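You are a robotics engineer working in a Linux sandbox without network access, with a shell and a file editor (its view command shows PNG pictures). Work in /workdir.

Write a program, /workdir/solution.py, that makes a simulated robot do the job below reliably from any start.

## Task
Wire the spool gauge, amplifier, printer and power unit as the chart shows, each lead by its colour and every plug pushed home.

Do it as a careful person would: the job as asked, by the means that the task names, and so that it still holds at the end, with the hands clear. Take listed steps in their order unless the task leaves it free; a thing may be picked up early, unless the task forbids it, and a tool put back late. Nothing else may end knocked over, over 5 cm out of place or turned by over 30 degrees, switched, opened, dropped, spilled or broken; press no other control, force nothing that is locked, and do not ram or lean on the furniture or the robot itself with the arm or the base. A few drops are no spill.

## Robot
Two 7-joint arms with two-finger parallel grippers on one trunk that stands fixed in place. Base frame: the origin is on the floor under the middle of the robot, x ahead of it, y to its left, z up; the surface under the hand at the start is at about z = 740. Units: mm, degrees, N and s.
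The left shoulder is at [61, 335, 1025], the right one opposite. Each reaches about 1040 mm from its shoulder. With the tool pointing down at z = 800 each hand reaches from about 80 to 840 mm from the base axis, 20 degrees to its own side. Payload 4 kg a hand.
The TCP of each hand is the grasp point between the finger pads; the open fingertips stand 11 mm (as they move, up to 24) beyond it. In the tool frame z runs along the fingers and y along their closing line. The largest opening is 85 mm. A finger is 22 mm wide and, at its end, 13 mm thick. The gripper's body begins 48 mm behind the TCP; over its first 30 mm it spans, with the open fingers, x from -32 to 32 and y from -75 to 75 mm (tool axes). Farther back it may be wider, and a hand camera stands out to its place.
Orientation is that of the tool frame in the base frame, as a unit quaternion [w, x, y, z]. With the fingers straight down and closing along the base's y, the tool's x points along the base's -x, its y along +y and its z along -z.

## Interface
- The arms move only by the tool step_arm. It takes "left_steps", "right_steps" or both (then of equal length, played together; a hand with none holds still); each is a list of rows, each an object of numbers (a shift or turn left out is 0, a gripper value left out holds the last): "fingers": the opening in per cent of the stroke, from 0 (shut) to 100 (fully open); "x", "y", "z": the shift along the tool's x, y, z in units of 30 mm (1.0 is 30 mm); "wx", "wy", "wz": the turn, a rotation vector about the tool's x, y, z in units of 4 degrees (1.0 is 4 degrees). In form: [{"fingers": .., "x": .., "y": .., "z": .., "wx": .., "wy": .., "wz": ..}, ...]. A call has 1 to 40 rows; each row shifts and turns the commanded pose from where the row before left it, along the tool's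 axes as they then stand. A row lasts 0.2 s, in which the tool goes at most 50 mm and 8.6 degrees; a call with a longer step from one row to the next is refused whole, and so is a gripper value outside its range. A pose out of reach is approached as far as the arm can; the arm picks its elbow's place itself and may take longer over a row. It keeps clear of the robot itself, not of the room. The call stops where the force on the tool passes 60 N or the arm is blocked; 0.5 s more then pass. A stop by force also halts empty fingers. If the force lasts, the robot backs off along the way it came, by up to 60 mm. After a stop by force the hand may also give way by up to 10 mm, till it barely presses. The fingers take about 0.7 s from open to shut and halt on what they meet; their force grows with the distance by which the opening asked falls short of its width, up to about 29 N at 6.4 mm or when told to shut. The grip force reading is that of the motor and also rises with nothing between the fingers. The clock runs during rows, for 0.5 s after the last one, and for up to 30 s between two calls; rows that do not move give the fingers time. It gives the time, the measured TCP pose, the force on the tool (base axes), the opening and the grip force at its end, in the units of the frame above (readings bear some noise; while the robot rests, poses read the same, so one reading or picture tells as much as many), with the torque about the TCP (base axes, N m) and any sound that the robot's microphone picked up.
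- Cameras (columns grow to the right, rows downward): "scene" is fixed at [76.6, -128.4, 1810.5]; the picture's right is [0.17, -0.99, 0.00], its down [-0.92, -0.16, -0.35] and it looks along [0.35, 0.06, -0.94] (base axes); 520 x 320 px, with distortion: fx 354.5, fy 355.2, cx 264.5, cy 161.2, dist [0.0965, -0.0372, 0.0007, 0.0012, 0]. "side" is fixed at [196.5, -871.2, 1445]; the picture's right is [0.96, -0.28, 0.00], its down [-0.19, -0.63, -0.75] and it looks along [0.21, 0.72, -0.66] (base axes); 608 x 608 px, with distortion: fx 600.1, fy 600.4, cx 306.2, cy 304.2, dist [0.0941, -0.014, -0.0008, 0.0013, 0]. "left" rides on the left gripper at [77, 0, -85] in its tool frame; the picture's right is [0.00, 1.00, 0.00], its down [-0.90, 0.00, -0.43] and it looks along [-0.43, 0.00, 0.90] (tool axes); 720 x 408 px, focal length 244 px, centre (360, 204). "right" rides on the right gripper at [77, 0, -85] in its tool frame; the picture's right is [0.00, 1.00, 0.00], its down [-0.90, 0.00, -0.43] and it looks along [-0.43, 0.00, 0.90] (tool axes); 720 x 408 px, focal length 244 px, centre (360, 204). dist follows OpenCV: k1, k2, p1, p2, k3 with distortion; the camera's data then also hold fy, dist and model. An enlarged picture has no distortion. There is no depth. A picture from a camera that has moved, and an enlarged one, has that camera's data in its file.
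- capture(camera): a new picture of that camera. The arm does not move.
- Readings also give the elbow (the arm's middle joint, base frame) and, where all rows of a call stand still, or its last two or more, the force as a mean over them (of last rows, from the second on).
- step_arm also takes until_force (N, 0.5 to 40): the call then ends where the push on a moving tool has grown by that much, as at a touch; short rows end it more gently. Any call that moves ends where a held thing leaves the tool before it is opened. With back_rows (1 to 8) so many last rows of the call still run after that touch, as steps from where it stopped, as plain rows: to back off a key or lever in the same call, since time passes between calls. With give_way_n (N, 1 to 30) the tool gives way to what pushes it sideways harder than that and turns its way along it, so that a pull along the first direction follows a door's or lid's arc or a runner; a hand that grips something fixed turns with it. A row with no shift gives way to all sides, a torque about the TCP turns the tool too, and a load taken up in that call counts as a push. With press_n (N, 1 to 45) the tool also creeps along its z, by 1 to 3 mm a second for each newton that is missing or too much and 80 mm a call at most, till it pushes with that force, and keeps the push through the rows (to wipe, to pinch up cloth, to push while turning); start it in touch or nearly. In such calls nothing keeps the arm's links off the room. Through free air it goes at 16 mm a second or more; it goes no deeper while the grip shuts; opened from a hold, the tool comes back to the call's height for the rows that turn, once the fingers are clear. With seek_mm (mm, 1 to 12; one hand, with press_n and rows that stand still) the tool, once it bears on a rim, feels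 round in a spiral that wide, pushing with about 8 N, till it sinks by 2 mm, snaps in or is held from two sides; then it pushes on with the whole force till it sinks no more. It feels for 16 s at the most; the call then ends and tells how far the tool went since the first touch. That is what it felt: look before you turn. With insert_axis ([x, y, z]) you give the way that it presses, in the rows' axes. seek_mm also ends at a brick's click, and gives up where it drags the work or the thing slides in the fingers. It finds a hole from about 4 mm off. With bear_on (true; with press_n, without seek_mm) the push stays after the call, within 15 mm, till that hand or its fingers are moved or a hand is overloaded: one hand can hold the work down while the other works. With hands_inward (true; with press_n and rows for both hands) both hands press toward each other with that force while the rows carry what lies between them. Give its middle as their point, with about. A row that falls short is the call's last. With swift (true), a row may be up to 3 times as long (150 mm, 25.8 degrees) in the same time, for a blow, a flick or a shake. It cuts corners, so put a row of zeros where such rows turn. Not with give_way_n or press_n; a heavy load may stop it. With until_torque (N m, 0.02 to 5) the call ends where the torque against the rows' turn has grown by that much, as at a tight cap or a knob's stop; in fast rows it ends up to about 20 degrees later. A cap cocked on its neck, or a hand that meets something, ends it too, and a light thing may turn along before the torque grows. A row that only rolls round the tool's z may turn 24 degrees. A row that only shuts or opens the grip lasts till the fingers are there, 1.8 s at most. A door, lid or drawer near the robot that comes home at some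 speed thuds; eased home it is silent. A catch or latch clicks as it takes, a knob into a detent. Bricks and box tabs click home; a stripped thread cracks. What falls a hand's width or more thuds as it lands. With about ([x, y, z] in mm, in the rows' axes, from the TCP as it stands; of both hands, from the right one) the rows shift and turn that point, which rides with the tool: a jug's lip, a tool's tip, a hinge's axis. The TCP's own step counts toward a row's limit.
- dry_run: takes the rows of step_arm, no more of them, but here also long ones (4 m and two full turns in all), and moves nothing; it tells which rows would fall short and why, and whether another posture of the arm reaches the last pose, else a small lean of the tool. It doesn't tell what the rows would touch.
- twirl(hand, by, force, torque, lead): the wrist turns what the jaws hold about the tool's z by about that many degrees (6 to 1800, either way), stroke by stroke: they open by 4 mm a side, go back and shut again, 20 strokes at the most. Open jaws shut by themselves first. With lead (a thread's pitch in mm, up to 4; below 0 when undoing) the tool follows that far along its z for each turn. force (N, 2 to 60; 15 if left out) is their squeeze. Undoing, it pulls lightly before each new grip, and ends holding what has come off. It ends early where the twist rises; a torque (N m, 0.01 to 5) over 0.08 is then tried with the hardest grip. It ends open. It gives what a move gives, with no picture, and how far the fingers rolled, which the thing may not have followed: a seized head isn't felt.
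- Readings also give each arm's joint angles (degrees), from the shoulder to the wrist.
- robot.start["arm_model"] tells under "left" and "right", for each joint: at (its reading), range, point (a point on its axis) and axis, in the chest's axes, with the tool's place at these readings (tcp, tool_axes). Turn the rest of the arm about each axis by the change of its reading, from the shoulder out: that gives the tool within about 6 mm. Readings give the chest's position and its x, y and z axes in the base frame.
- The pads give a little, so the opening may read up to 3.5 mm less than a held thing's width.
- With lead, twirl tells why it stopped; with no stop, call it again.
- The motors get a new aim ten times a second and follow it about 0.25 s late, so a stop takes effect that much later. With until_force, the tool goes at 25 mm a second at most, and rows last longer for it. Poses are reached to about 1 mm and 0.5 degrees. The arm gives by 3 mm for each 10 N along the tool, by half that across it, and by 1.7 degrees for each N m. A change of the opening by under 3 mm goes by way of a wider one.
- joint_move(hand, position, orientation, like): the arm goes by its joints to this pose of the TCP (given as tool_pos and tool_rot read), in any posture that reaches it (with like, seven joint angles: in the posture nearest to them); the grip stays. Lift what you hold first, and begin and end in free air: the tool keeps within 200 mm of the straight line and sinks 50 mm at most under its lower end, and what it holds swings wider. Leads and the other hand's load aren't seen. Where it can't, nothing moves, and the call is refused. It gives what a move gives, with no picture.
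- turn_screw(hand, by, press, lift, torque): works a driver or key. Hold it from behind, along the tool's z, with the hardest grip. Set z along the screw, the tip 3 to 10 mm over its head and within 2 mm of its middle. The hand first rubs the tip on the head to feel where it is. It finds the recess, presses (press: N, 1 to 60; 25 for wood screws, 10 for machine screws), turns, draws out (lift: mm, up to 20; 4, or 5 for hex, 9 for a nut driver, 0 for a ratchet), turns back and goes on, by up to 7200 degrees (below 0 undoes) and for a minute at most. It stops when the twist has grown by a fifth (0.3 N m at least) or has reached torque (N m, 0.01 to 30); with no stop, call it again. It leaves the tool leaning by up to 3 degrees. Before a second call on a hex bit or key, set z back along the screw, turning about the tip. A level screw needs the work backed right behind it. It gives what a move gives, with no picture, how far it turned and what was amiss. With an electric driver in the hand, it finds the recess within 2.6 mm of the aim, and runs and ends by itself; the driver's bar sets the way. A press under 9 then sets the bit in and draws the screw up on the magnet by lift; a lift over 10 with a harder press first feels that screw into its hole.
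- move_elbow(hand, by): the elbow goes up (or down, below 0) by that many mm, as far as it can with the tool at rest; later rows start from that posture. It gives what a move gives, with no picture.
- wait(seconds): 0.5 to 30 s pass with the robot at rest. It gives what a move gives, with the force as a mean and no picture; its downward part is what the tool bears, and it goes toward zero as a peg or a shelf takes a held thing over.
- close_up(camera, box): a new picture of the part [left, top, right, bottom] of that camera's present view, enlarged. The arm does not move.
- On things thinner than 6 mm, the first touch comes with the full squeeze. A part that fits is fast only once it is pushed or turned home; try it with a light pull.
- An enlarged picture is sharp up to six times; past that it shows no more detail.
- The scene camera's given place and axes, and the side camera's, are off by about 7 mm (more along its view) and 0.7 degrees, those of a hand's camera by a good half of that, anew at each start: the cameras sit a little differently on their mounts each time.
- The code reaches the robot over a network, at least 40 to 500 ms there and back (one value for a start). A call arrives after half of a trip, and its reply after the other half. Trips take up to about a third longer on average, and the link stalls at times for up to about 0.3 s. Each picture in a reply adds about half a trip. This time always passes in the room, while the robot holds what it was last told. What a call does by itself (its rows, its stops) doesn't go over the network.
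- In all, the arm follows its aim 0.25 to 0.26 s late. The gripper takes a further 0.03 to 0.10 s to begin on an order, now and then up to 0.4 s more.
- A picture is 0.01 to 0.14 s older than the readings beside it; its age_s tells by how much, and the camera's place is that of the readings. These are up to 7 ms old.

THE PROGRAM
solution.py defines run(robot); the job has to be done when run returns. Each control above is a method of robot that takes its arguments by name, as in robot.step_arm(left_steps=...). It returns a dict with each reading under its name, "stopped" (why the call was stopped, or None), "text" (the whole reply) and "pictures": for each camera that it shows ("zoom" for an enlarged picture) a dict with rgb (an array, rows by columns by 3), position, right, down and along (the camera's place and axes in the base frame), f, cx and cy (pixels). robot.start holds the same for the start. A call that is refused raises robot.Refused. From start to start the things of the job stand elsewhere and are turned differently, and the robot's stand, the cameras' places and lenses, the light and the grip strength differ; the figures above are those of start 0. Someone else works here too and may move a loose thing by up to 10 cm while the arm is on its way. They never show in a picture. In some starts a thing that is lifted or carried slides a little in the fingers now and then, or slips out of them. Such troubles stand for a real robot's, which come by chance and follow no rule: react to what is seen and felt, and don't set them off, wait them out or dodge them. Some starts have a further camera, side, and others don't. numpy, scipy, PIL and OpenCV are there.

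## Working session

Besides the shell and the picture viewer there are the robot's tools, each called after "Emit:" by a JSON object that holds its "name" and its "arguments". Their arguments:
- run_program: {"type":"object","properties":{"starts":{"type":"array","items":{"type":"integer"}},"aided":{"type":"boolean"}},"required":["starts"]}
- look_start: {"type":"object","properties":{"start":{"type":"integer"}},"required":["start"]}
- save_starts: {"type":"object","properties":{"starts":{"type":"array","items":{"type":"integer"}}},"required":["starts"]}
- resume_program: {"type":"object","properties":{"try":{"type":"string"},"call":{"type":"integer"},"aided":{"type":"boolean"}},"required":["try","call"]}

Start 0 reads:
t: 0.0
left_tool_pos: [440.5, 131.5, 1090.5]
left_tool_rot: [0.0, 0.0, 1.0, 0.0]
left_contact_force: [0.2, 0.9, 0.4]
left_ft_torque: [-0.02, 0.0, -0.01]
left_width: 85.5
left_finger_force: 0.0
left_joint angles: [11.6, 17.6, -22.5, 78.7, 6.7, 85.0, 146.3]
left_elbow: [183.5, 312.1, 1425.2]
right_tool_pos: [455.4, -296.4, 1039.7]
right_tool_rot: [0.0, 0.0, 1.0, 0.0]
right_contact_force: [-0.5, 1.0, -0.9]
right_ft_torque: [0.0, 0.01, 0.0]
right_width: 85.2
right_finger_force: 0.0
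right_joint angles: [-44.9, 37.6, -86.7, 91.3, 37.6, 86.9, 136.8]
right_elbow: [230.1, -515.4, 1359.1]
chest position: [0.1, 0.2, 1024.8]
chest axes: [[1.0, 0.0004, 0.0], [-0.0004, 1.0, 0.0], [0.0, 0.0, 1.0]]
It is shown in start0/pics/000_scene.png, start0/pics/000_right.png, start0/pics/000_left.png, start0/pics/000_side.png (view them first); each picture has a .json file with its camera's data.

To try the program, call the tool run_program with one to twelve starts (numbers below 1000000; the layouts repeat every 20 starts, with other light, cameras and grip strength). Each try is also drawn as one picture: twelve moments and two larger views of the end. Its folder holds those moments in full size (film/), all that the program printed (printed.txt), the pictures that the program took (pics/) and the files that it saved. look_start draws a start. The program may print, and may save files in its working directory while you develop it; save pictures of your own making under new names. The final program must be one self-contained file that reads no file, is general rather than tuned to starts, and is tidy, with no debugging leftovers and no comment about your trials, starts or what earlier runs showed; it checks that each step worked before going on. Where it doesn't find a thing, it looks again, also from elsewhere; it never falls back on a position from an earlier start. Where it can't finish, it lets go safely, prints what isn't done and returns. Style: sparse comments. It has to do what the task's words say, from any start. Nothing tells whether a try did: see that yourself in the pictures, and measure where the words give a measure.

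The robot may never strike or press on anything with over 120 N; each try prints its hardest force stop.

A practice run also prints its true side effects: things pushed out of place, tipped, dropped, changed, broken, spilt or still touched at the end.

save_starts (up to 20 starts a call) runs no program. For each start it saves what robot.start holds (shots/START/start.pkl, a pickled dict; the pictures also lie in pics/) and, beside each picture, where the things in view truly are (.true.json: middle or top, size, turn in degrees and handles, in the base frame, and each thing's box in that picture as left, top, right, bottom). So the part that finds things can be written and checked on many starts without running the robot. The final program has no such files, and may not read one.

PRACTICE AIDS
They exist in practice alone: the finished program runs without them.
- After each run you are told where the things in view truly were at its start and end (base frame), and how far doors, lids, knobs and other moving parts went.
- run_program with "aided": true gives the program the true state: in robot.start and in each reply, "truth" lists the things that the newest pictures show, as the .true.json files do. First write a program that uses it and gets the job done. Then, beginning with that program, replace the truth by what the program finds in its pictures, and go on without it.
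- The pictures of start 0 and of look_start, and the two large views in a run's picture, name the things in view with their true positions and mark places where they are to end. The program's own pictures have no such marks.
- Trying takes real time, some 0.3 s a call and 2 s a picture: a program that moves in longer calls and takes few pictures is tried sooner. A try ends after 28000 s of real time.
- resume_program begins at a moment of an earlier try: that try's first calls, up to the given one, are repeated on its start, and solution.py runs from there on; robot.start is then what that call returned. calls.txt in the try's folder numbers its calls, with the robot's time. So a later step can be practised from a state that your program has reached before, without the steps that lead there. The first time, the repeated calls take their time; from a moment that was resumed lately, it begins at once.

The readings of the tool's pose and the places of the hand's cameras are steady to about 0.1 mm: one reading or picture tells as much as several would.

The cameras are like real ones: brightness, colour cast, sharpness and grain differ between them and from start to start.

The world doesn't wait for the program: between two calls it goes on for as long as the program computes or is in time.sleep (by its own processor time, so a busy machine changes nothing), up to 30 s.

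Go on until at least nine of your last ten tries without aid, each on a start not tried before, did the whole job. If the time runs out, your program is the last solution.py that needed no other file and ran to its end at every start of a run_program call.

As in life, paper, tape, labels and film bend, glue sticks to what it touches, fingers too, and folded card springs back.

```bash
cd /workdir; ls -laR . | head -50; cat start0/pics/*.json; nproc; free -g; python3 -V; pip list 2>/dev/null
```

```text
.:
total 16
drwxr-xr-x  4 agent agent 4096 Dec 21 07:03 .
drwxr-xr-x 22 root  root  4096 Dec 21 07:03 ..
drwxr-xr-x  2 agent agent 4096 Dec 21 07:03 pics
drwxr-xr-x  3 agent agent 4096 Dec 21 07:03 start0

./pics:
total 8
drwxr-xr-x 2 agent agent 4096 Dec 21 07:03 .
drwxr-xr-x 4 agent agent 4096 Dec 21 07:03 ..

./start0:
total 12
drwxr-xr-x 3 agent agent 4096 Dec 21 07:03 .
drwxr-xr-x 4 agent agent 4096 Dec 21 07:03 ..
drwxr-xr-x 2 agent agent 4096 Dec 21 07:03 pics

./start0/pics:
total 1496
drwxr-xr-x 2 agent agent   4096 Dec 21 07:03 .
drwxr-xr-x 3 agent agent   4096 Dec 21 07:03 ..
-rw-r--r-- 1 agent agent    193 Jan  1  1970 000_left.json
-rw-r--r-- 1 agent agent 374834 Jan  1  1970 000_left.png
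-rw-r--r-- 1 agent agent    194 Jan  1  1970 000_right.json
-rw-r--r-- 1 agent agent 379862 Jan  1  1970 000_right.png
-rw-r--r-- 1 agent agent    273 Jan  1  1970 000_scene.json
-rw-r--r-- 1 agent agent 252536 Jan  1  1970 000_scene.png
-rw-r--r-- 1 agent agent    275 Jan  1  1970 000_side.json
-rw-r--r-- 1 agent agent 494677 Jan  1  1970 000_side.png
{"position": [364.6, 131.7, 1175.5], "right": [-0.0005, 1.0, 0.0004], "down": [0.9026, 0.0003, 0.4306], "along": [0.4306, 0.0006, -0.9026], "f": 243.9, "cx": 360.0, "cy": 204.0, "age_s": 0.102}{"position": [377.9, -296.8, 1125.1], "right": [0.0002, 1.0, 0.0011], "down": [0.9021, -0.0006, 0.4313], "along": [0.4313, 0.0009, -0.9021], "f": 243.9, "cx": 360.0, "cy": 204.0, "age_s": 0.076}{"position": [76.6, -128.4, 1810.5], "right": [0.1722, -0.9851, 0.0], "down": [-0.9213, -0.161, -0.3539], "along": [0.3487, 0.0609, -0.9353], "f": 354.5, "cx": 264.5, "cy": 161.2, "fy": 355.2, "dist": [0.0965, -0.0372, 0.0007, 0.0012, 0], "model": "radial", "age_s": 0.086}{"position": [196.5, -871.2, 1445.0], "right": [0.9594, -0.2821, 0.0], "down": [-0.1856, -0.6311, -0.7532], "along": [0.2125, 0.7226, -0.6578], "f": 600.1, "cx": 306.2, "cy": 304.2, "fy": 600.4, "dist": [0.0941, -0.014, -0.0008, 0.0013, 0], "model": "radial", "age_s": 0.089}2
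               total        used        free      shared  buff/cache   available
Mem:               3           0           3           0           0           3
Swap:              0           0           0
Python 3.13.15
```

View /workdir/start0/pics/000_scene.png

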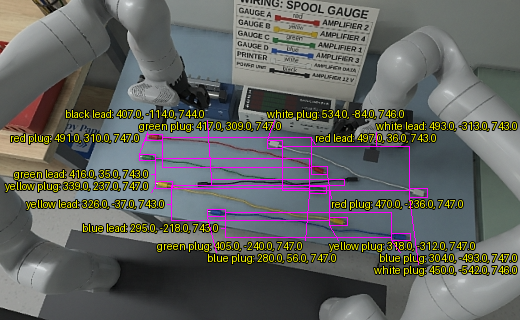

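View /workdir/start0/pics/000_right.png

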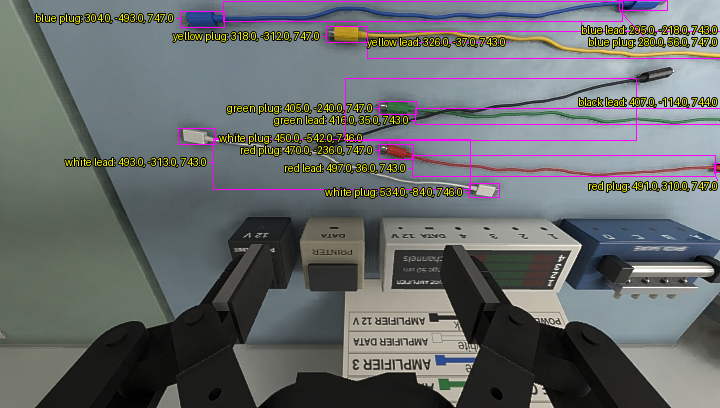

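View /workdir/start0/pics/000_left.png

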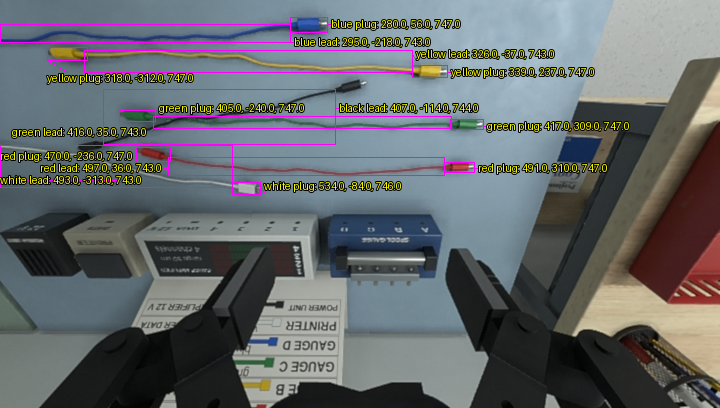

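View /workdir/start0/pics/000_side.png

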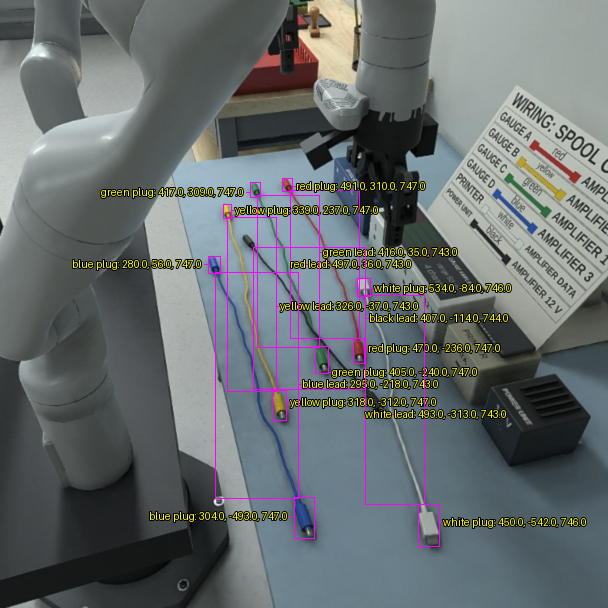

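Emit:
{"name": "save_starts", "arguments": {"starts": [0,1,2,3,4,5,6,7,8,9,10,11,12,13,14,15,16,17,18,19]}}

```text
shots/0: start.pkl, pics/000_scene.true.json, pics/000_right.true.json, pics/000_left.true.json, pics/000_side.true.json
shots/1: start.pkl, pics/000_scene.true.json, pics/000_right.true.json, pics/000_left.true.json, pics/000_side.true.json
shots/2: start.pkl, pics/000_scene.true.json, pics/000_right.true.json, pics/000_left.true.json, pics/000_side.true.json
shots/3: start.pkl, pics/000_scene.true.json, pics/000_right.true.json, pics/000_left.true.json, pics/000_side.true.json
shots/4: start.pkl, pics/000_scene.true.json, pics/000_right.true.json, pics/000_left.true.json, pics/000_side.true.json
shots/5: start.pkl, pics/000_scene.true.json, pics/000_right.true.json, pics/000_left.true.json, pics/000_side.true.json
shots/6: start.pkl, pics/000_scene.true.json, pics/000_right.true.json, pics/000_left.true.json, pics/000_side.true.json
shots/7: start.pkl, pics/000_scene.true.json, pics/000_right.true.json, pics/000_left.true.json, pics/000_side.true.json
shots/8: start.pkl, pics/000_scene.true.json, pics/000_right.true.json, pics/000_left.true.json, pics/000_side.true.json
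shots/9: start.pkl, pics/000_scene.true.json, pics/000_right.true.json, pics/000_left.true.json, pics/000_side.true.json
shots/10: start.pkl, pics/000_scene.true.json, pics/000_right.true.json, pics/000_left.true.json, pics/000_side.true.json
shots/11: start.pkl, pics/000_scene.true.json, pics/000_right.true.json, pics/000_left.true.json, pics/000_side.true.json
shots/12: start.pkl, pics/000_scene.true.json, pics/000_right.true.json, pics/000_left.true.json, pics/000_side.true.json
shots/13: start.pkl, pics/000_scene.true.json, pics/000_right.true.json, pics/000_left.true.json, pics/000_side.true.json
shots/14: start.pkl, pics/000_scene.true.json, pics/000_right.true.json, pics/000_left.true.json, pics/000_side.true.json
shots/15: start.pkl, pics/000_scene.true.json, pics/000_right.true.json, pics/000_left.true.json, pics/000_side.true.json
shots/16: start.pkl, pics/000_scene.true.json, pics/000_right.true.json, pics/000_left.true.json, pics/000_side.true.json
shots/17: start.pkl, pics/000_scene.true.json, pics/000_right.true.json, pics/000_left.true.json, pics/000_side.true.json
shots/18: start.pkl, pics/000_scene.true.json, pics/000_right.true.json, pics/000_left.true.json, pics/000_side.true.json
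shots/19: start.pkl, pics/000_scene.true.json, pics/000_right.true.json, pics/000_left.true.json, pics/000_side.true.json
```

```bash
cd /workdir; ls shots shots/0 shots/0/pics; cat shots/0/pics/*scene.true.json; python3 -c "
import pickle,cv2,scipy,numpy,PIL
print(cv2.__version__,scipy.__version__,numpy.__version__,PIL.__version__)
d=pickle.load(open('shots/0/start.pkl','rb'))
for k,v in d.items():
    if k!='pictures': print(k,v)
print({k:list(v) for k,v in d['pictures'].items()})
"; fc-list | head -30; python3 -c "import site;print(site.getsitepackages())"; ls $(python3 -c "import site;print(site.getsitepackages()[0])")
```

```text
shots:
0
1
10
11
12
13
14
15
16
17
18
19
2
3
4
5
6
7
8
9

shots/0:
pics
start.pkl

shots/0/pics:
000_left.json
000_left.png
000_left.true.json
000_right.json
000_right.png
000_right.true.json
000_scene.json
000_scene.png
000_scene.true.json
000_side.json
000_side.png
000_side.true.json
{"time_s": 0.0, "things": [{"name": "red lead", "centre": [497.0, 36.0, 743.0], "corners": [[476.0, -213.0, 747.0], [476.0, -213.0, 747.0], [492.0, 285.0, 747.0], [492.0, 285.0, 747.0]], "top_z": 747.0, "box": [162, 137, 311, 167]}, {"name": "red plug", "centre": [491.0, 310.0, 747.0], "size": [16.0, 16.0, 53.0], "yaw": 2.0, "tilt": 90, "foot_top_z": [737.0, 758.0], "box": [146, 134, 162, 140]}, {"name": "red plug", "centre": [470.0, -236.0, 747.0], "size": [16.0, 16.0, 53.0], "yaw": 165.0, "tilt": 90, "foot_top_z": [737.0, 758.0], "box": [311, 166, 327, 174]}, {"name": "yellow lead", "centre": [326.0, -37.0, 743.0], "corners": [[318.0, -287.0, 747.0], [318.0, -287.0, 747.0], [337.0, 212.0, 747.0], [337.0, 212.0, 747.0]], "top_z": 747.0, "box": [171, 185, 329, 220]}, {"name": "yellow plug", "centre": [339.0, 237.0, 747.0], "size": [16.0, 16.0, 53.0], "yaw":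 -2.0, "tilt": 90, "foot_top_z": [737.0, 758.0], "box": [155, 181, 172, 188]}, {"name": "yellow plug", "centre": [318.0, -312.0, 747.0], "size": [16.0, 16.0, 53.0], "yaw": 178.0, "tilt": 90, "foot_top_z": [737.0, 758.0], "box": [329, 217, 347, 225]}, {"name": "green lead", "centre": [416.0, 35.0, 743.0], "corners": [[417.0, 285.0, 747.0], [407.0, -215.0, 747.0], [407.0, -215.0, 747.0], [417.0, 285.0, 747.0]], "top_z": 747.0, "box": [155, 158, 309, 188]}, {"name": "green plug", "centre": [417.0, 309.0, 747.0], "size": [16.0, 16.0, 53.0], "yaw": -1.0, "tilt": 90, "foot_top_z": [737.0, 758.0], "box": [139, 154, 155, 160]}, {"name": "green plug", "centre": [405.0, -240.0, 747.0], "size": [16.0, 16.0, 53.0], "yaw": 176.0, "tilt": 90, "foot_top_z": [737.0, 758.0], "box": [309, 186, 326, 193]}, {"name": "blue lead", "centre": [295.0, -218.0, 743.0], "corners": [[282.0, 31.0, 747.0], [303.0, -468.0, 747.0], [303.0, -468.0, 747.0], [282.0, 31.0, 747.0]], "top_z": 747.0, "box": [225, 212, 391, 237]}, {"name": "blue plug", "centre": [280.0, 56.0, 747.0], "size": [16.0, 16.0, 53.0], "yaw": 2.0, "tilt": 90, "foot_top_z": [737.0, 758.0], "box": [207, 209, 225, 216]}, {"name": "blue plug", "centre": [304.0, -493.0, 747.0], "size": [16.0, 16.0, 53.0], "yaw": -178.0, "tilt": 90, "foot_top_z": [737.0, 758.0], "box": [391, 233, 410, 240]}, {"name": "white lead", "centre": [493.0, -313.0, 743.0], "corners": [[454.0, -519.0, 746.0], [454.0, -519.0, 746.0], [530.0, -107.0, 746.0], [530.0, -107.0, 746.0]], "top_z": 746.0, "box": [282, 146, 409, 190]}, {"name": "white plug", "centre": [534.0, -84.0, 746.0], "size": [18.0, 12.0, 51.0], "yaw": -9.0, "tilt": 90, "foot_top_z": [740.0, 752.0], "box": [267, 140, 282, 148]}, {"name": "white plug", "centre": [450.0, -542.0, 746.0], "size": [18.0, 12.0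, 51.0], "yaw": 170.0, "tilt": 90, "foot_top_z": [740.0, 752.0], "box": [409, 188, 427, 197]}, {"name": "black lead", "centre": [407.0, -114.0, 744.0], "corners": [[366.0, 92.0, 746.0], [452.0, -319.0, 746.0], [452.0, -319.0, 746.0], [366.0, 92.0, 746.0]], "top_z": 748.0, "box": [211, 179, 344, 185]}]}4.12.0 1.16.1 2.3.5 12.3.0
stopped None
text t: 0.0
left_tool_pos: [440.5, 131.5, 1090.5]
left_tool_rot: [0.0, 0.0, 1.0, 0.0]
left_contact_force: [0.2, 0.9, 0.4]
left_ft_torque: [-0.02, 0.0, -0.01]
left_width: 85.5
left_finger_force: 0.0
left_joint angles: [11.6, 17.6, -22.5, 78.7, 6.7, 85.0, 146.3]
left_elbow: [183.5, 312.1, 1425.2]
right_tool_pos: [455.4, -296.4, 1039.7]
right_tool_rot: [0.0, 0.0, 1.0, 0.0]
right_contact_force: [-0.5, 1.0, -0.9]
right_ft_torque: [0.0, 0.01, 0.0]
right_width: 85.2
right_finger_force: 0.0
right_joint angles: [-44.9, 37.6, -86.7, 91.3, 37.6, 86.9, 136.8]
right_elbow: [230.1, -515.4, 1359.1]
chest position: [0.1, 0.2, 1024.8]
chest axes: [[1.0, 0.0004, 0.0], [-0.0004, 1.0, 0.0], [0.0, 0.0, 1.0]]
t 0.0
left_tool_pos [440.5, 131.5, 1090.5]
left_tool_rot [0.0, 0.0, 1.0, 0.0]
left_contact_force [0.2, 0.9, 0.4]
left_ft_torque [-0.02, 0.0, -0.01]
left_width 85.5
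left_finger_force 0.0
left_joint angles [11.6, 17.6, -22.5, 78.7, 6.7, 85.0, 146.3]
left_elbow [183.5, 312.1, 1425.2]
right_tool_pos [455.4, -296.4, 1039.7]
right_tool_rot [0.0, 0.0, 1.0, 0.0]
right_contact_force [-0.5, 1.0, -0.9]
right_ft_torque [0.0, 0.01, 0.0]
right_width 85.2
right_finger_force 0.0
right_joint angles [-44.9, 37.6, -86.7, 91.3, 37.6, 86.9, 136.8]
right_elbow [230.1, -515.4, 1359.1]
chest position [0.1, 0.2, 1024.8]
chest axes [[1.0, 0.0004, 0.0], [-0.0004, 1.0, 0.0], [0.0, 0.0, 1.0]]
arm_model {'left': {'at': [11.56, 17.62, -22.5, 78.66, 6.68, 85.02, 146.3], 'range': [[-175.0, 175.0], [-126.0, 126.0], [-175.0, 175.0], [2.0, 145.0], [-175.0, 175.0], [-117.0, 117.0], [-175.0, 175.0]], 'point': [[60.0, 330.0, -128.4], [61.1, 335.3, 0.0], [124.7, 328.7, 200.5], [183.7, 310.7, 401.8], [353.0, 190.2, 384.4], [440.7, 131.5, 375.2], [440.6, 131.4, 207.8]], 'axis': [[0.0, 0.0, -1.0], [0.2004, 0.9797, 0.0], [0.2966, -0.0607, 0.9531], [0.5425, 0.832, -0.1158], [0.8289, -0.5526, -0.0868], [0.5547, 0.8321, 0.0001], [0.0, 0.0001, -1.0]], 'slides': [False, False, False, False, False, False, False], 'tcp': [440.6, 131.4, 65.7], 'tool_axes': [[-1.0, -0.0003, 0.0], [-0.0003, 1.0, 0.0001], [0.0, 0.0001, -1.0]]}, 'right': {'at': [-44.94, 37.58, -86.7, 91.27, 37.58, 86.94, 136.78], 'range': [[-175.0, 175.0], [-126.0, 126.0], [-175.0, 175.0], [2.0, 145.0], [-175.0, 175.0], [-117.0, 117.0], [-175.0, 175.0]], 'point': [[60.0, -330.0, -128.4], [56.2, -333.8, 0.0], [142.5, -429.0, 166.7], [230.0, -515.8, 337.3], [378.4, -369.4, 330.2], [455.4, -296.9, 324.6], [455.4, -296.7, 157.2]], 'axis': [[0.0, 0.0, 1.0], [0.7064, 0.7079, 0.0], [-0.4317, 0.4308, -0.7925], [-0.5193, 0.5996, 0.6089], [-0.7278, -0.6838, 0.0527], [-0.6848, 0.7288, -0.0002], [-0.0006, -0.0003, 1.0]], 'slides':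 [False, False, False, False, False, False, False], 'tcp': [455.5, -296.6, 15.1], 'tool_axes': [[-1.0, 0.0001, -0.0006], [0.0001, 1.0, 0.0003], [0.0006, 0.0003, -1.0]]}}
{'scene': ['position', 'right', 'down', 'along', 'f', 'cx', 'cy', 'fy', 'dist', 'model', 'age_s', 'rgb'], 'right': ['position', 'right', 'down', 'along', 'f', 'cx', 'cy', 'age_s', 'rgb'], 'left': ['position', 'right', 'down', 'along', 'f', 'cx', 'cy', 'age_s', 'rgb'], 'side': ['position', 'right', 'down', 'along', 'f', 'cx', 'cy', 'fy', 'dist', 'model', 'age_s', 'rgb']}
OpenGL
PIL
__pycache__
absl
absl_py-2.2.2.dist-info
etils
etils-1.12.0.dist-info
fsspec
fsspec-2024.12.0.dist-info
glfw
glfw-2.10.0.dist-info
importlib_resources
importlib_resources-6.4.4.dist-info
mujoco
mujoco-3.10.0.dist-info
mujoco.libs
numpy
numpy-2.3.5.dist-info
numpy.libs
pillow-12.3.0.dist-info
pillow.libs
pyopengl-3.1.10.dist-info
scipy
scipy-1.16.1.dist-info
scipy.libs
typing_extensions-4.15.0.dist-info
typing_extensions.py
zipp
zipp-3.21.0.dist-infobash: fc-list: command not found
```

```bash
cd /workdir; mkdir -p dev v; cat > dev/mont.py <<'E'
import cv2,numpy as np,sys
def mont(ims,cols,out,scale=1,labels=None):
    ims=[cv2.imread(i) if isinstance(i,str) else i for i in ims]
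    if scale!=1: ims=[cv2.resize(i,None,fx=scale,fy=scale,interpolation=cv2.INTER_AREA if scale<1 else cv2.INTER_CUBIC) for i in ims]
    h=max(i.shape[0] for i in ims);w=max(i.shape[1] for i in ims)
    rows=(len(ims)+cols-1)//cols
    M=np.zeros((rows*h,cols*w,3),np.uint8)
    for k,i in enumerate(ims):
        if i.ndim==2: i=cv2.cvtColor(i,cv2.COLOR_GRAY2BGR)
        r,c=divmod(k,cols);M[r*h:r*h+i.shape[0],c*w:c*w+i.shape[1]]=i
        cv2.putText(M,str(labels[k] if labels else k),(c*w+3,r*h+16),0,.55,(0,255,255),2)
    cv2.imwrite(out,M)
if __name__=='__main__':
    mont(sys.argv[4:],int(sys.argv[2]),sys.argv[1],float(sys.argv[3]),[s.split('/')[-1][:-4] for s in sys.argv[4:]])
E
python3 -c "
import sys;sys.path.insert(0,'dev')
from mont import mont
mont([f'shots/{i}/pics/000_scene.png' for i in range(0,12)],3,'v/a.png')
mont([f'shots/{i}/pics/000_scene.png' for i in range(12,20)],3,'v/b.png',1,list(range(12,20)))
"
```

```text
(no output)
```

View /workdir/v/a.png

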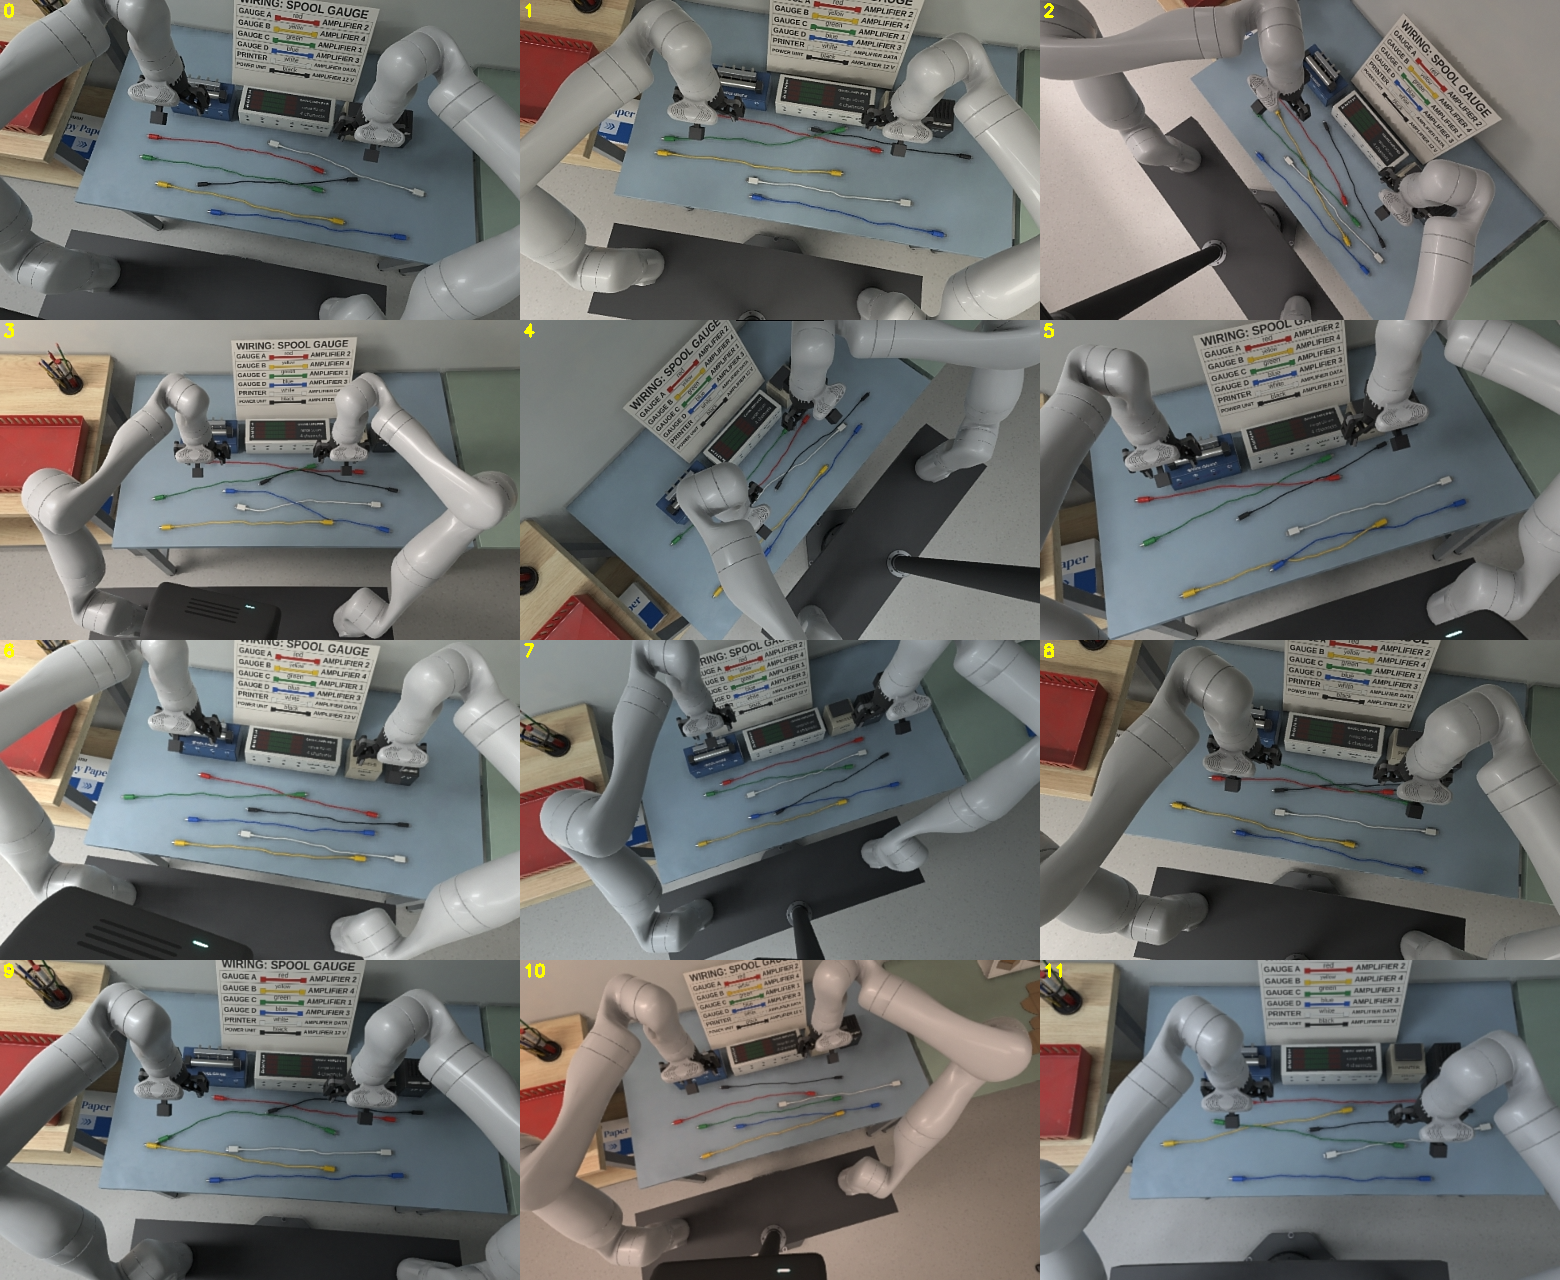

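View /workdir/v/b.png

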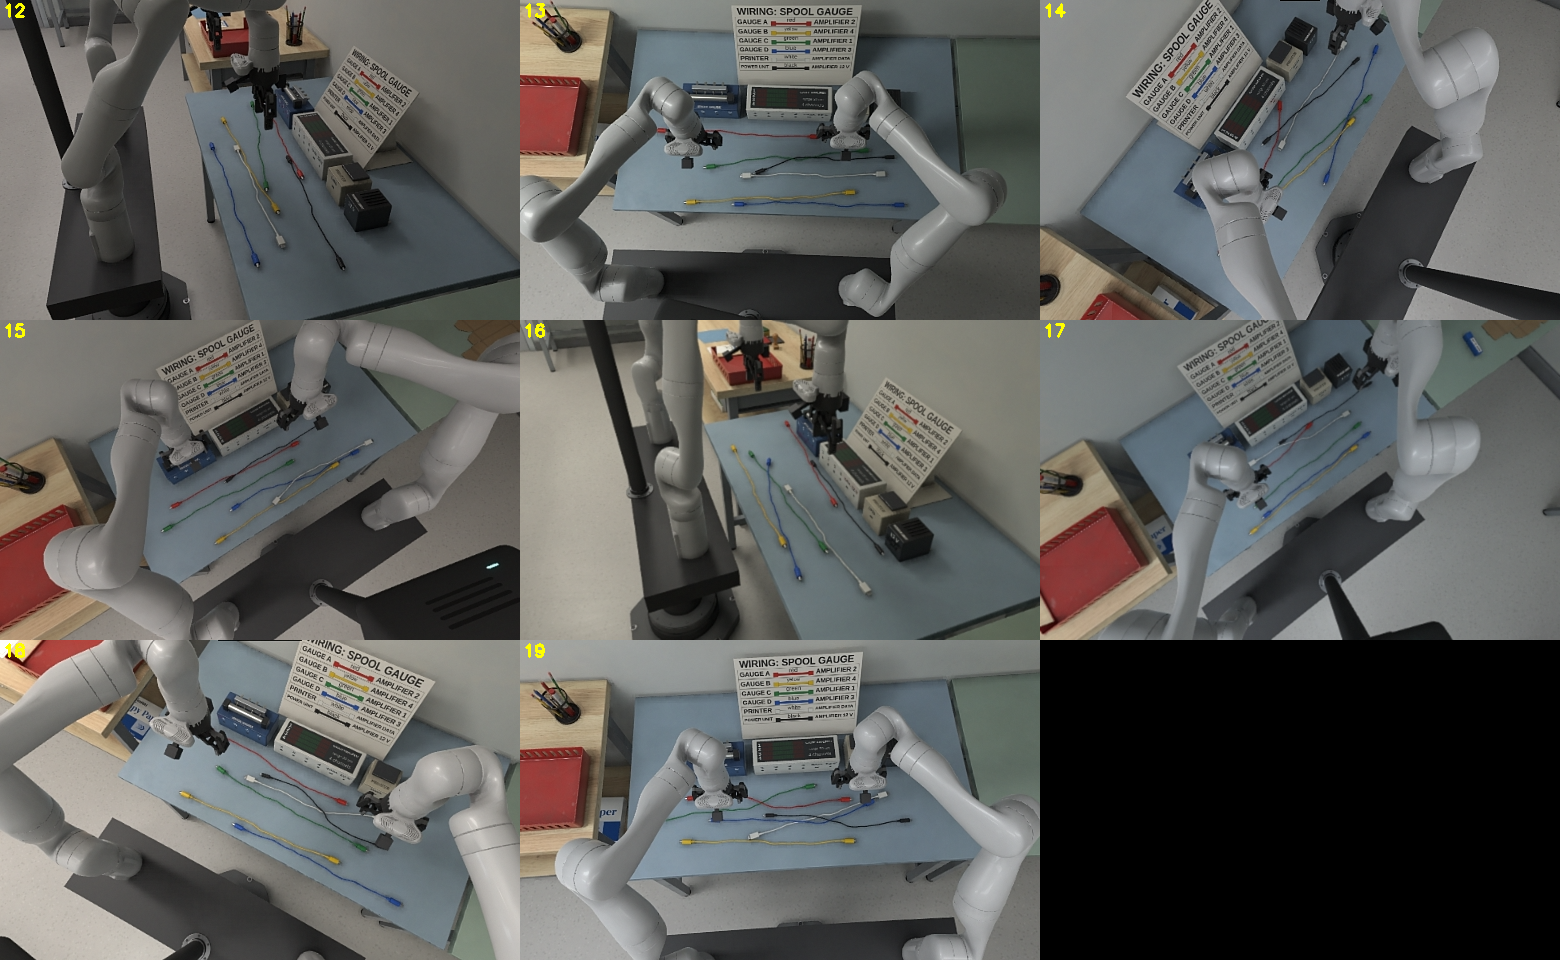

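```bash
cd /workdir; python3 -c "
import json,glob,pickle
for s in range(20):
    T={}
    for f in glob.glob(f'shots/{s}/pics/*.true.json'):
        for t in json.load(open(f))['things']:
            T[(t['name'],tuple(t['centre']))]=t
    d=pickle.load(open(f'shots/{s}/start.pkl','rb'))
    print(s,d['left_tool_pos'],d['right_tool_pos'],d['chest position'],d['chest axes'][0],d['left_joint angles'],d['right_joint angles'])
    print('   ',[ (k[0].split()[0],[int(x) for x in k[1]],int(t['yaw']),t['tilt']) for k,t in sorted(T.items()) if 'plug' in k[0]])
    print('   ',[ (k[0],[[int(y) for y in x] for x in set(map(tuple,t['corners']))]) for k,t in sorted(T.items()) if 'black' in k[0]], set(k[0] for k in T if 'plug' not in k[0] and 'lead' not in k[0]))
"; python3 -c "
import sys;sys.path.insert(0,'dev')
from mont import mont
mont([f'shots/{i}/pics/000_right.png' for i in range(0,8)],2,'v/a.png')
"
```

```text
0 [440.5, 131.5, 1090.5] [455.4, -296.4, 1039.7] [0.1, 0.2, 1024.8] [1.0, 0.0004, 0.0] [11.6, 17.6, -22.5, 78.7, 6.7, 85.0, 146.3] [-44.9, 37.6, -86.7, 91.3, 37.6, 86.9, 136.8]
    [('blue', [280, 56, 747], 2, 90), ('blue', [304, -493, 747], -178, 90), ('green', [405, -240, 747], 176, 90), ('green', [417, 309, 747], -1, 90), ('red', [470, -236, 747], 165, 90), ('red', [491, 310, 747], 2, 90), ('white', [450, -542, 746], 170, 90), ('white', [534, -84, 746], -9, 90), ('yellow', [318, -312, 747], 178, 90), ('yellow', [339, 237, 747], -2, 90)]
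    [('black lead', [[366, 92, 746], [452, -319, 746]])] set()
1 [434.3, 150.6, 1090.1] [479.8, -255.8, 1047.7] [-0.2, 0.0, 1024.6] [1.0, 0.0004, 0.0] [-2.8, 18.2, -39.9, 80.9, 11.6, 85.0, 143.3] [-33.4, 33.3, -73.6, 85.1, 31.9, 85.2, 139.8]
    [('blue', [290, -495, 747], 178, 90), ('blue', [305, 53, 747], -2, 90), ('green', [446, 362, 747], 9, 90), ('green', [564, -169, 748], -157, 87), ('red', [517, -290, 747], 177, 90), ('red', [551, 258, 747], -4, 90), ('white', [356, 73, 746], 1, 90), ('white', [366, -394, 746], -179, 90), ('yellow', [397, 371, 747], 3, 90), ('yellow', [423, -177, 747], -177, 90)]
    [('black lead', [[542, -538, 746], [551, -118, 746]])] set()
2 [428.8, 166.3, 1091.9] [507.4, -194.5, 1032.0] [0.0, -0.0, 1024.8] [1.0, 0.0, 0.0] [2.6, 14.5, -28.1, 83.0, 6.8, 84.1, 149.4] [-11.4, 29.4, -46.5, 79.5, 21.2, 80.0, 145.0]
    [('blue', [276, 176, 747], 5, 90), ('blue', [326, -371, 747], -175, 90), ('green', [368, 319, 747], 2, 90), ('green', [406, -229, 747], -177, 90), ('red', [422, -144, 747], 162, 90), ('red', [465, 400, 747], 0, 90), ('white', [351, 96, 746], 5, 90), ('white', [389, -370, 746], -175, 90), ('yellow', [338, -259, 747], 171, 90), ('yellow', [432, 281, 747], -10, 90)]
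    [('black lead', [[538, 92, 746], [438, -317, 746]])] set()
3 [450.9, 89.3, 1076.1] [464.2, -282.6, 1054.0] [0.1, -0.0, 1024.8] [1.0, 0.0004, 0.0] [18.2, 21.9, -20.4, 75.2, 7.5, 84.3, 141.9] [-40.6, 32.4, -78.2, 87.5, 31.8, 85.8, 141.9]
    [('blue', [350, -474, 747], 165, 90), ('blue', [491, 50, 747], -2, 90), ('green', [468, 296, 747], 12, 90), ('green', [585, -240, 748], -165, 89), ('red', [563, -408, 747], 175, 90), ('red', [608, 139, 747], -5, 90), ('white', [430, 7, 746], -12, 90), ('white', [439, -455, 746], 174, 90), ('yellow', [360, 261, 747], 3, 90), ('yellow', [376, -288, 747], 178, 90)]
    [('black lead', [[537, -92, 747], [499, -497, 746]])] set()
4 [409.2, 210.2, 1085.2] [452.2, -83.8, 1098.0] [0.0, -0.0, 1024.8] [1.0, 0.0, 0.0] [-11.8, 10.7, -37.1, 89.7, 6.5, 81.8, 154.1] [19.7, 22.0, -19.5, 70.8, 7.2, 88.4, 141.9]
    [('blue', [310, 261, 747], 3, 90), ('blue', [340, -288, 747], -177, 90), ('green', [542, -121, 747], -178, 90), ('green', [576, 426, 747], -8, 90), ('red', [443, 346, 747], 12, 90), ('red', [511, -197, 747], -174, 90), ('white', [389, -255, 746], 171, 90), ('white', [453, 205, 746], 4, 90), ('yellow', [341, -90, 747], 179, 90), ('yellow', [353, 459, 747], -1, 90)]
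    [('black lead', [[398, -381, 746], [432, 34, 747]])] set()
5 [498.6, 215.9, 1031.4] [408.0, -211.8, 1104.5] [0.1, -0.0, 1024.7] [1.0, 0.0004, 0.0] [-8.5, 24.6, -35.0, 82.6, 14.1, 77.2, 152.8] [-34.3, 20.1, -74.0, 86.2, 19.3, 88.1, 140.7]
    [('blue', [291, 46, 747], 17, 90), ('blue', [314, -496, 747], -178, 90), ('green', [459, 361, 747], 11, 90), ('green', [562, -178, 747], -169, 90), ('red', [493, -181, 748], 174, 89), ('red', [586, 359, 747], -9, 90), ('white', [370, -22, 746], 2, 90), ('white', [389, -489, 746], -178, 90), ('yellow', [291, 283, 747], 2, 90), ('yellow', [322, -261, 747], -171, 90)]
    [('black lead', [[460, 78, 746], [550, -333, 746]])] set()
6 [438.6, 137.9, 1067.1] [442.8, -314.9, 1056.5] [-0.0, -0.0, 1024.9] [1.0, 0.0004, 0.0] [-3.3, 21.1, -43.8, 82.8, 14.5, 81.9, 139.4] [-50.0, 36.4, -90.1, 91.2, 36.5, 89.1, 139.1]
    [('blue', [319, 174, 747], 5, 90), ('blue', [363, -373, 747], -175, 90), ('green', [362, 391, 747], 10, 90), ('green', [456, -150, 747], -170, 90), ('red', [425, -379, 747], 175, 90), ('red', [472, 168, 747], -5, 90), ('white', [297, -466, 746], 180, 90), ('white', [299, 1, 746], 0, 90), ('yellow', [240, 196, 747], 4, 90), ('yellow', [279, -351, 747], -176, 90)]
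    [('black lead', [[404, -451, 746], [382, -31, 746]])] set()
7 [538.6, 73.0, 1071.0] [412.5, -354.4, 1120.7] [-0.0, -0.0, 1024.8] [1.0, 0.0004, 0.0] [17.7, 34.8, -22.5, 55.9, 12.6, 91.3, 143.8] [114.0, -34.9, 74.6, 88.8, 34.1, 99.7, 143.9]
    [('blue', [277, -499, 747], 175, 90), ('blue', [326, 48, 747], -5, 90), ('green', [400, -359, 747], 171, 90), ('green', [463, 186, 747], -6, 90), ('red', [488, 114, 747], 0, 90), ('red', [493, -435, 747], -180, 90), ('white', [412, 37, 746], 3, 90), ('white', [437, -428, 746], 177, 90), ('yellow', [274, -286, 747], 178, 90), ('yellow', [289, 262, 747], -2, 90)]
    [('black lead', [[393, -483, 746], [318, -69, 747]])] set()
8 [424.1, 177.8, 1106.5] [429.7, -163.7, 1099.8] [-0.0, 0.0, 1024.8] [1.0, 0.0, 0.0] [3.1, 12.7, -25.1, 82.2, 5.4, 86.3, 152.0] [-9.9, 18.2, -47.9, 81.0, 13.4, 86.7, 142.7]
    [('blue', [276, -315, 747], 177, 90), ('blue', [301, 234, 747], -3, 90), ('green', [475, -277, 747], 174, 90), ('green', [547, 266, 747], -7, 90), ('red', [462, 344, 747], 5, 90), ('red', [504, -202, 747], -173, 90), ('white', [384, 124, 746], 2, 90), ('white', [399, -343, 746], -178, 90), ('yellow', [320, -103, 747], 176, 90), ('yellow', [355, 444, 747], -4, 90)]
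    [('black lead', [[546, -295, 746], [460, 116, 746]])] set()
9 [448.8, 306.9, 1038.8] [449.2, -98.8, 1056.1] [-0.1, 0.1, 1024.6] [1.0, 0.0, 0.0] [-46.6, 30.4, -78.1, 92.8, 30.0, 81.5, 145.5] [15.8, 21.5, -22.1, 79.6, 8.1, 80.4, 142.2]
    [('blue', [284, 245, 747], 5, 90), ('blue', [332, -302, 747], -175, 90), ('green', [403, 416, 747], 29, 90), ('green', [460, -102, 747], 161, 90), ('red', [509, -289, 747], 176, 90), ('red', [550, 258, 747], -4, 90), ('white', [383, 196, 746], 2, 90), ('white', [401, -271, 746], -178, 90), ('yellow', [339, -100, 747], 176, 90), ('yellow', [380, 448, 747], -5, 90)]
    [('black lead', [[536, -351, 746], [525, 58, 747]])] set()
10 [454.5, 69.7, 1099.8] [457.6, -293.6, 1060.3] [-0.0, -0.0, 1024.9] [1.0, 0.0004, 0.0] [21.4, 23.5, -19.5, 68.3, 7.6, 89.4, 140.4] [-44.0, 34.7, -84.4, 87.9, 34.5, 88.5, 139.8]
    [('blue', [315, -522, 747], 177, 90), ('blue', [376, 24, 747], -6, 90), ('green', [384, -383, 747], 177, 90), ('green', [415, 165, 747], -3, 90), ('red', [432, -289, 747], 162, 90), ('red', [459, 255, 747], 3, 90), ('white', [380, -631, 746], 175, 90), ('white', [419, -166, 746], -5, 90), ('yellow', [298, 174, 747], 4, 90), ('yellow', [322, -375, 747], -180, 90)]
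    [('black lead', [[549, 20, 746], [474, -393, 746]])] set()
11 [539.1, 67.7, 1069.3] [478.2, -321.3, 1074.3] [-0.0, 0.1, 1024.9] [1.0, 0.0, 0.0] [15.6, 36.2, -28.6, 55.2, 16.4, 91.9, 141.1] [-43.3, 31.3, -74.9, 82.5, 30.2, 88.7, 150.0]
    [('blue', [390, -423, 747], 179, 90), ('blue', [396, 126, 747], -1, 90), ('green', [490, -356, 747], 173, 90), ('green', [569, 188, 747], -10, 90), ('red', [629, -447, 747], 180, 90), ('red', [631, 102, 747], 0, 90), ('white', [464, -154, 746], 10, 90), ('white', [544, -614, 746], -170, 90), ('yellow', [504, 334, 747], 6, 90), ('yellow', [602, -205, 747], -170, 90)]
    [('black lead', [[545, -128, 746], [591, -546, 746]])] set()
12 [430.9, 160.1, 1092.3] [478.2, -258.2, 1036.8] [0.0, -0.1, 1024.9] [1.0, 0.0004, 0.0] [-8.4, 18.5, -46.3, 81.7, 13.3, 85.5, 142.5] [-32.7, 31.5, -69.2, 86.9, 29.5, 82.0, 142.2]
    [('blue', [384, 79, 747], 2, 90), ('blue', [399, -470, 747], -178, 90), ('green', [508, -189, 747], 170, 90), ('green', [603, 352, 747], -10, 90), ('red', [633, -162, 747], 178, 90), ('red', [651, 387, 747], -2, 90), ('white', [466, 43, 746], 2, 90), ('white', [480, -424, 746], -178, 90), ('yellow', [461, 249, 747], 5, 90), ('yellow', [506, -298, 747], -175, 90)]
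    [('black lead', [[623, -92, 746], [605, -512, 746]])] set()
13 [435.5, 147.8, 1050.4] [477.4, -259.4, 1021.1] [-0.1, 0.0, 1024.8] [1.0, 0.0004, 0.0] [1.7, 18.4, -33.2, 86.8, 10.2, 77.8, 144.3] [-34.3, 34.6, -73.3, 89.2, 33.4, 81.3, 138.6]
    [('blue', [324, 57, 747], 2, 90), ('blue', [341, -492, 747], -178, 90), ('green', [455, 165, 747], 9, 90), ('green', [532, -375, 747], -173, 90), ('red', [579, -199, 747], 180, 90), ('red', [583, 350, 747], 0, 90), ('white', [427, 35, 746], 3, 90), ('white', [448, -431, 746], -177, 90), ('yellow', [326, 221, 747], 5, 90), ('yellow', [379, -325, 747], -175, 90)]
    [('black lead', [[510, -441, 746], [453, -31, 746]])] set()
14 [453.8, 73.4, 1026.8] [476.5, -428.0, 1074.0] [0.1, 0.1, 1024.8] [1.0, 0.0004, 0.0] [19.6, 24.7, -20.6, 80.3, 8.7, 76.6, 139.5] [31.9, 25.9, 71.0, 83.9, -24.4, 87.3, -141.6]
    [('blue', [335, -130, 747], 9, 90), ('blue', [423, -672, 747], -170, 90), ('green', [352, -473, 747], 165, 90), ('green', [486, 60, 747], -13, 90), ('red', [518, 250, 747], 5, 90), ('red', [622, -283, 748], -149, 89), ('white', [536, -159, 746], 5, 90), ('white', [542, -625, 746], 180, 90), ('yellow', [362, -361, 748], 170, 89), ('yellow', [494, 172, 747], -14, 90)]
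    [('black lead', [[473, -568, 746], [586, -164, 746]])] set()
15 [522.6, 149.0, 1022.8] [423.8, -178.3, 1090.6] [0.0, -0.0, 1024.7] [1.0, 0.0004, 0.0] [1.8, 30.6, -33.4, 74.8, 16.6, 79.3, 145.4] [-12.3, 16.2, -46.7, 84.6, 11.8, 84.2, 145.6]
    [('blue', [312, -433, 747], 175, 90), ('blue', [376, 109, 747], 3, 90), ('green', [419, -178, 747], 177, 90), ('green', [444, 370, 747], -3, 90), ('red', [478, -243, 747], 177, 90), ('red', [509, 305, 747], -3, 90), ('white', [312, -43, 749], 18, 92), ('white', [320, -504, 746], 172, 90), ('yellow', [297, 221, 747], 1, 90), ('yellow', [310, -328, 747], -179, 90)]
    [('black lead', [[498, -371, 746], [492, 49, 746]])] set()
16 [375.0, 31.7, 1056.7] [426.5, -409.6, 1069.3] [0.1, -0.1, 1024.6] [1.0, 0.0004, 0.0] [39.7, 17.5, -5.0, 83.6, 1.5, 79.0, 135.2] [39.1, 14.1, 65.8, 93.7, -13.0, 80.6, -151.7]
    [('blue', [309, -535, 747], 172, 90), ('blue', [411, 3, 748], -23, 89), ('green', [365, 76, 747], 4, 90), ('green', [415, -471, 747], -175, 90), ('red', [535, -298, 747], 175, 90), ('red', [580, 249, 747], -5, 90), ('white', [419, -176, 746], 4, 90), ('white', [455, -641, 746], -176, 90), ('yellow', [312, -409, 747], 180, 90), ('yellow', [312, 140, 747], 0, 90)]
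    [('black lead', [[563, -510, 746], [563, -89, 746]])] set()
17 [375.9, 18.7, 1037.6] [418.3, -467.0, 1111.2] [-0.0, -0.2, 1024.7] [1.0, 0.0004, 0.0] [39.4, 19.5, -7.2, 84.4, 2.5, 76.3, 133.2] [25.1, 13.2, 59.9, 85.4, -11.4, 88.0, -145.5]
    [('blue', [310, 57, 747], 3, 90), ('blue', [340, -491, 747], -180, 90), ('green', [365, 61, 747], 3, 90), ('green', [398, -487, 747], -177, 90), ('red', [472, 226, 747], 6, 90), ('red', [522, -315, 747], -168, 90), ('white', [470, -479, 746], 173, 90), ('white', [529, -19, 746], -4, 90), ('yellow', [287, 137, 747], 4, 90), ('yellow', [325, -411, 747], -178, 90)]
    [('black lead', [[531, -200, 746], [523, -620, 746]])] set()
18 [419.2, 188.7, 1109.6] [465.5, -280.8, 1056.3] [-0.0, 0.2, 1024.9] [1.0, 0.0004, 0.0] [-0.7, 11.8, -27.8, 83.0, 5.5, 86.5, 153.0] [-40.1, 32.6, -78.3, 86.9, 31.9, 86.3, 141.6]
    [('blue', [331, 68, 747], 2, 90), ('blue', [353, -481, 747], -178, 90), ('green', [461, -325, 747], 178, 90), ('green', [483, 224, 747], -10, 90), ('red', [576, -204, 747], -176, 90), ('red', [605, 343, 747], -5, 90), ('white', [503, 113, 746], 5, 90), ('white', [583, -341, 746], -166, 90), ('yellow', [345, 286, 747], 4, 90), ('yellow', [381, -262, 747], -176, 90)]
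    [('black lead', [[542, 49, 746], [492, -358, 746]])] set()
19 [495.7, 223.0, 1022.2] [520.1, -156.5, 1022.3] [-0.0, 0.1, 1024.7] [1.0, 0.0004, 0.0] [-17.3, 27.8, -48.7, 84.5, 21.1, 77.2, 147.1] [-3.1, 31.6, -40.8, 75.9, 20.2, 79.6, 143.2]
    [('blue', [527, 286, 747], -5, 90), ('blue', [557, -252, 747], -156, 90), ('green', [532, 486, 747], 11, 90), ('green', [632, -49, 747], -172, 90), ('red', [574, -169, 747], 180, 90), ('red', [614, 368, 747], 3, 90), ('white', [464, 153, 746], 14, 90), ('white', [583, -299, 746], -167, 90), ('yellow', [425, -165, 747], 177, 90), ('yellow', [457, 383, 747], -3, 90)]
    [('black lead', [[531, 74, 746], [485, -338, 746]])] set()
```

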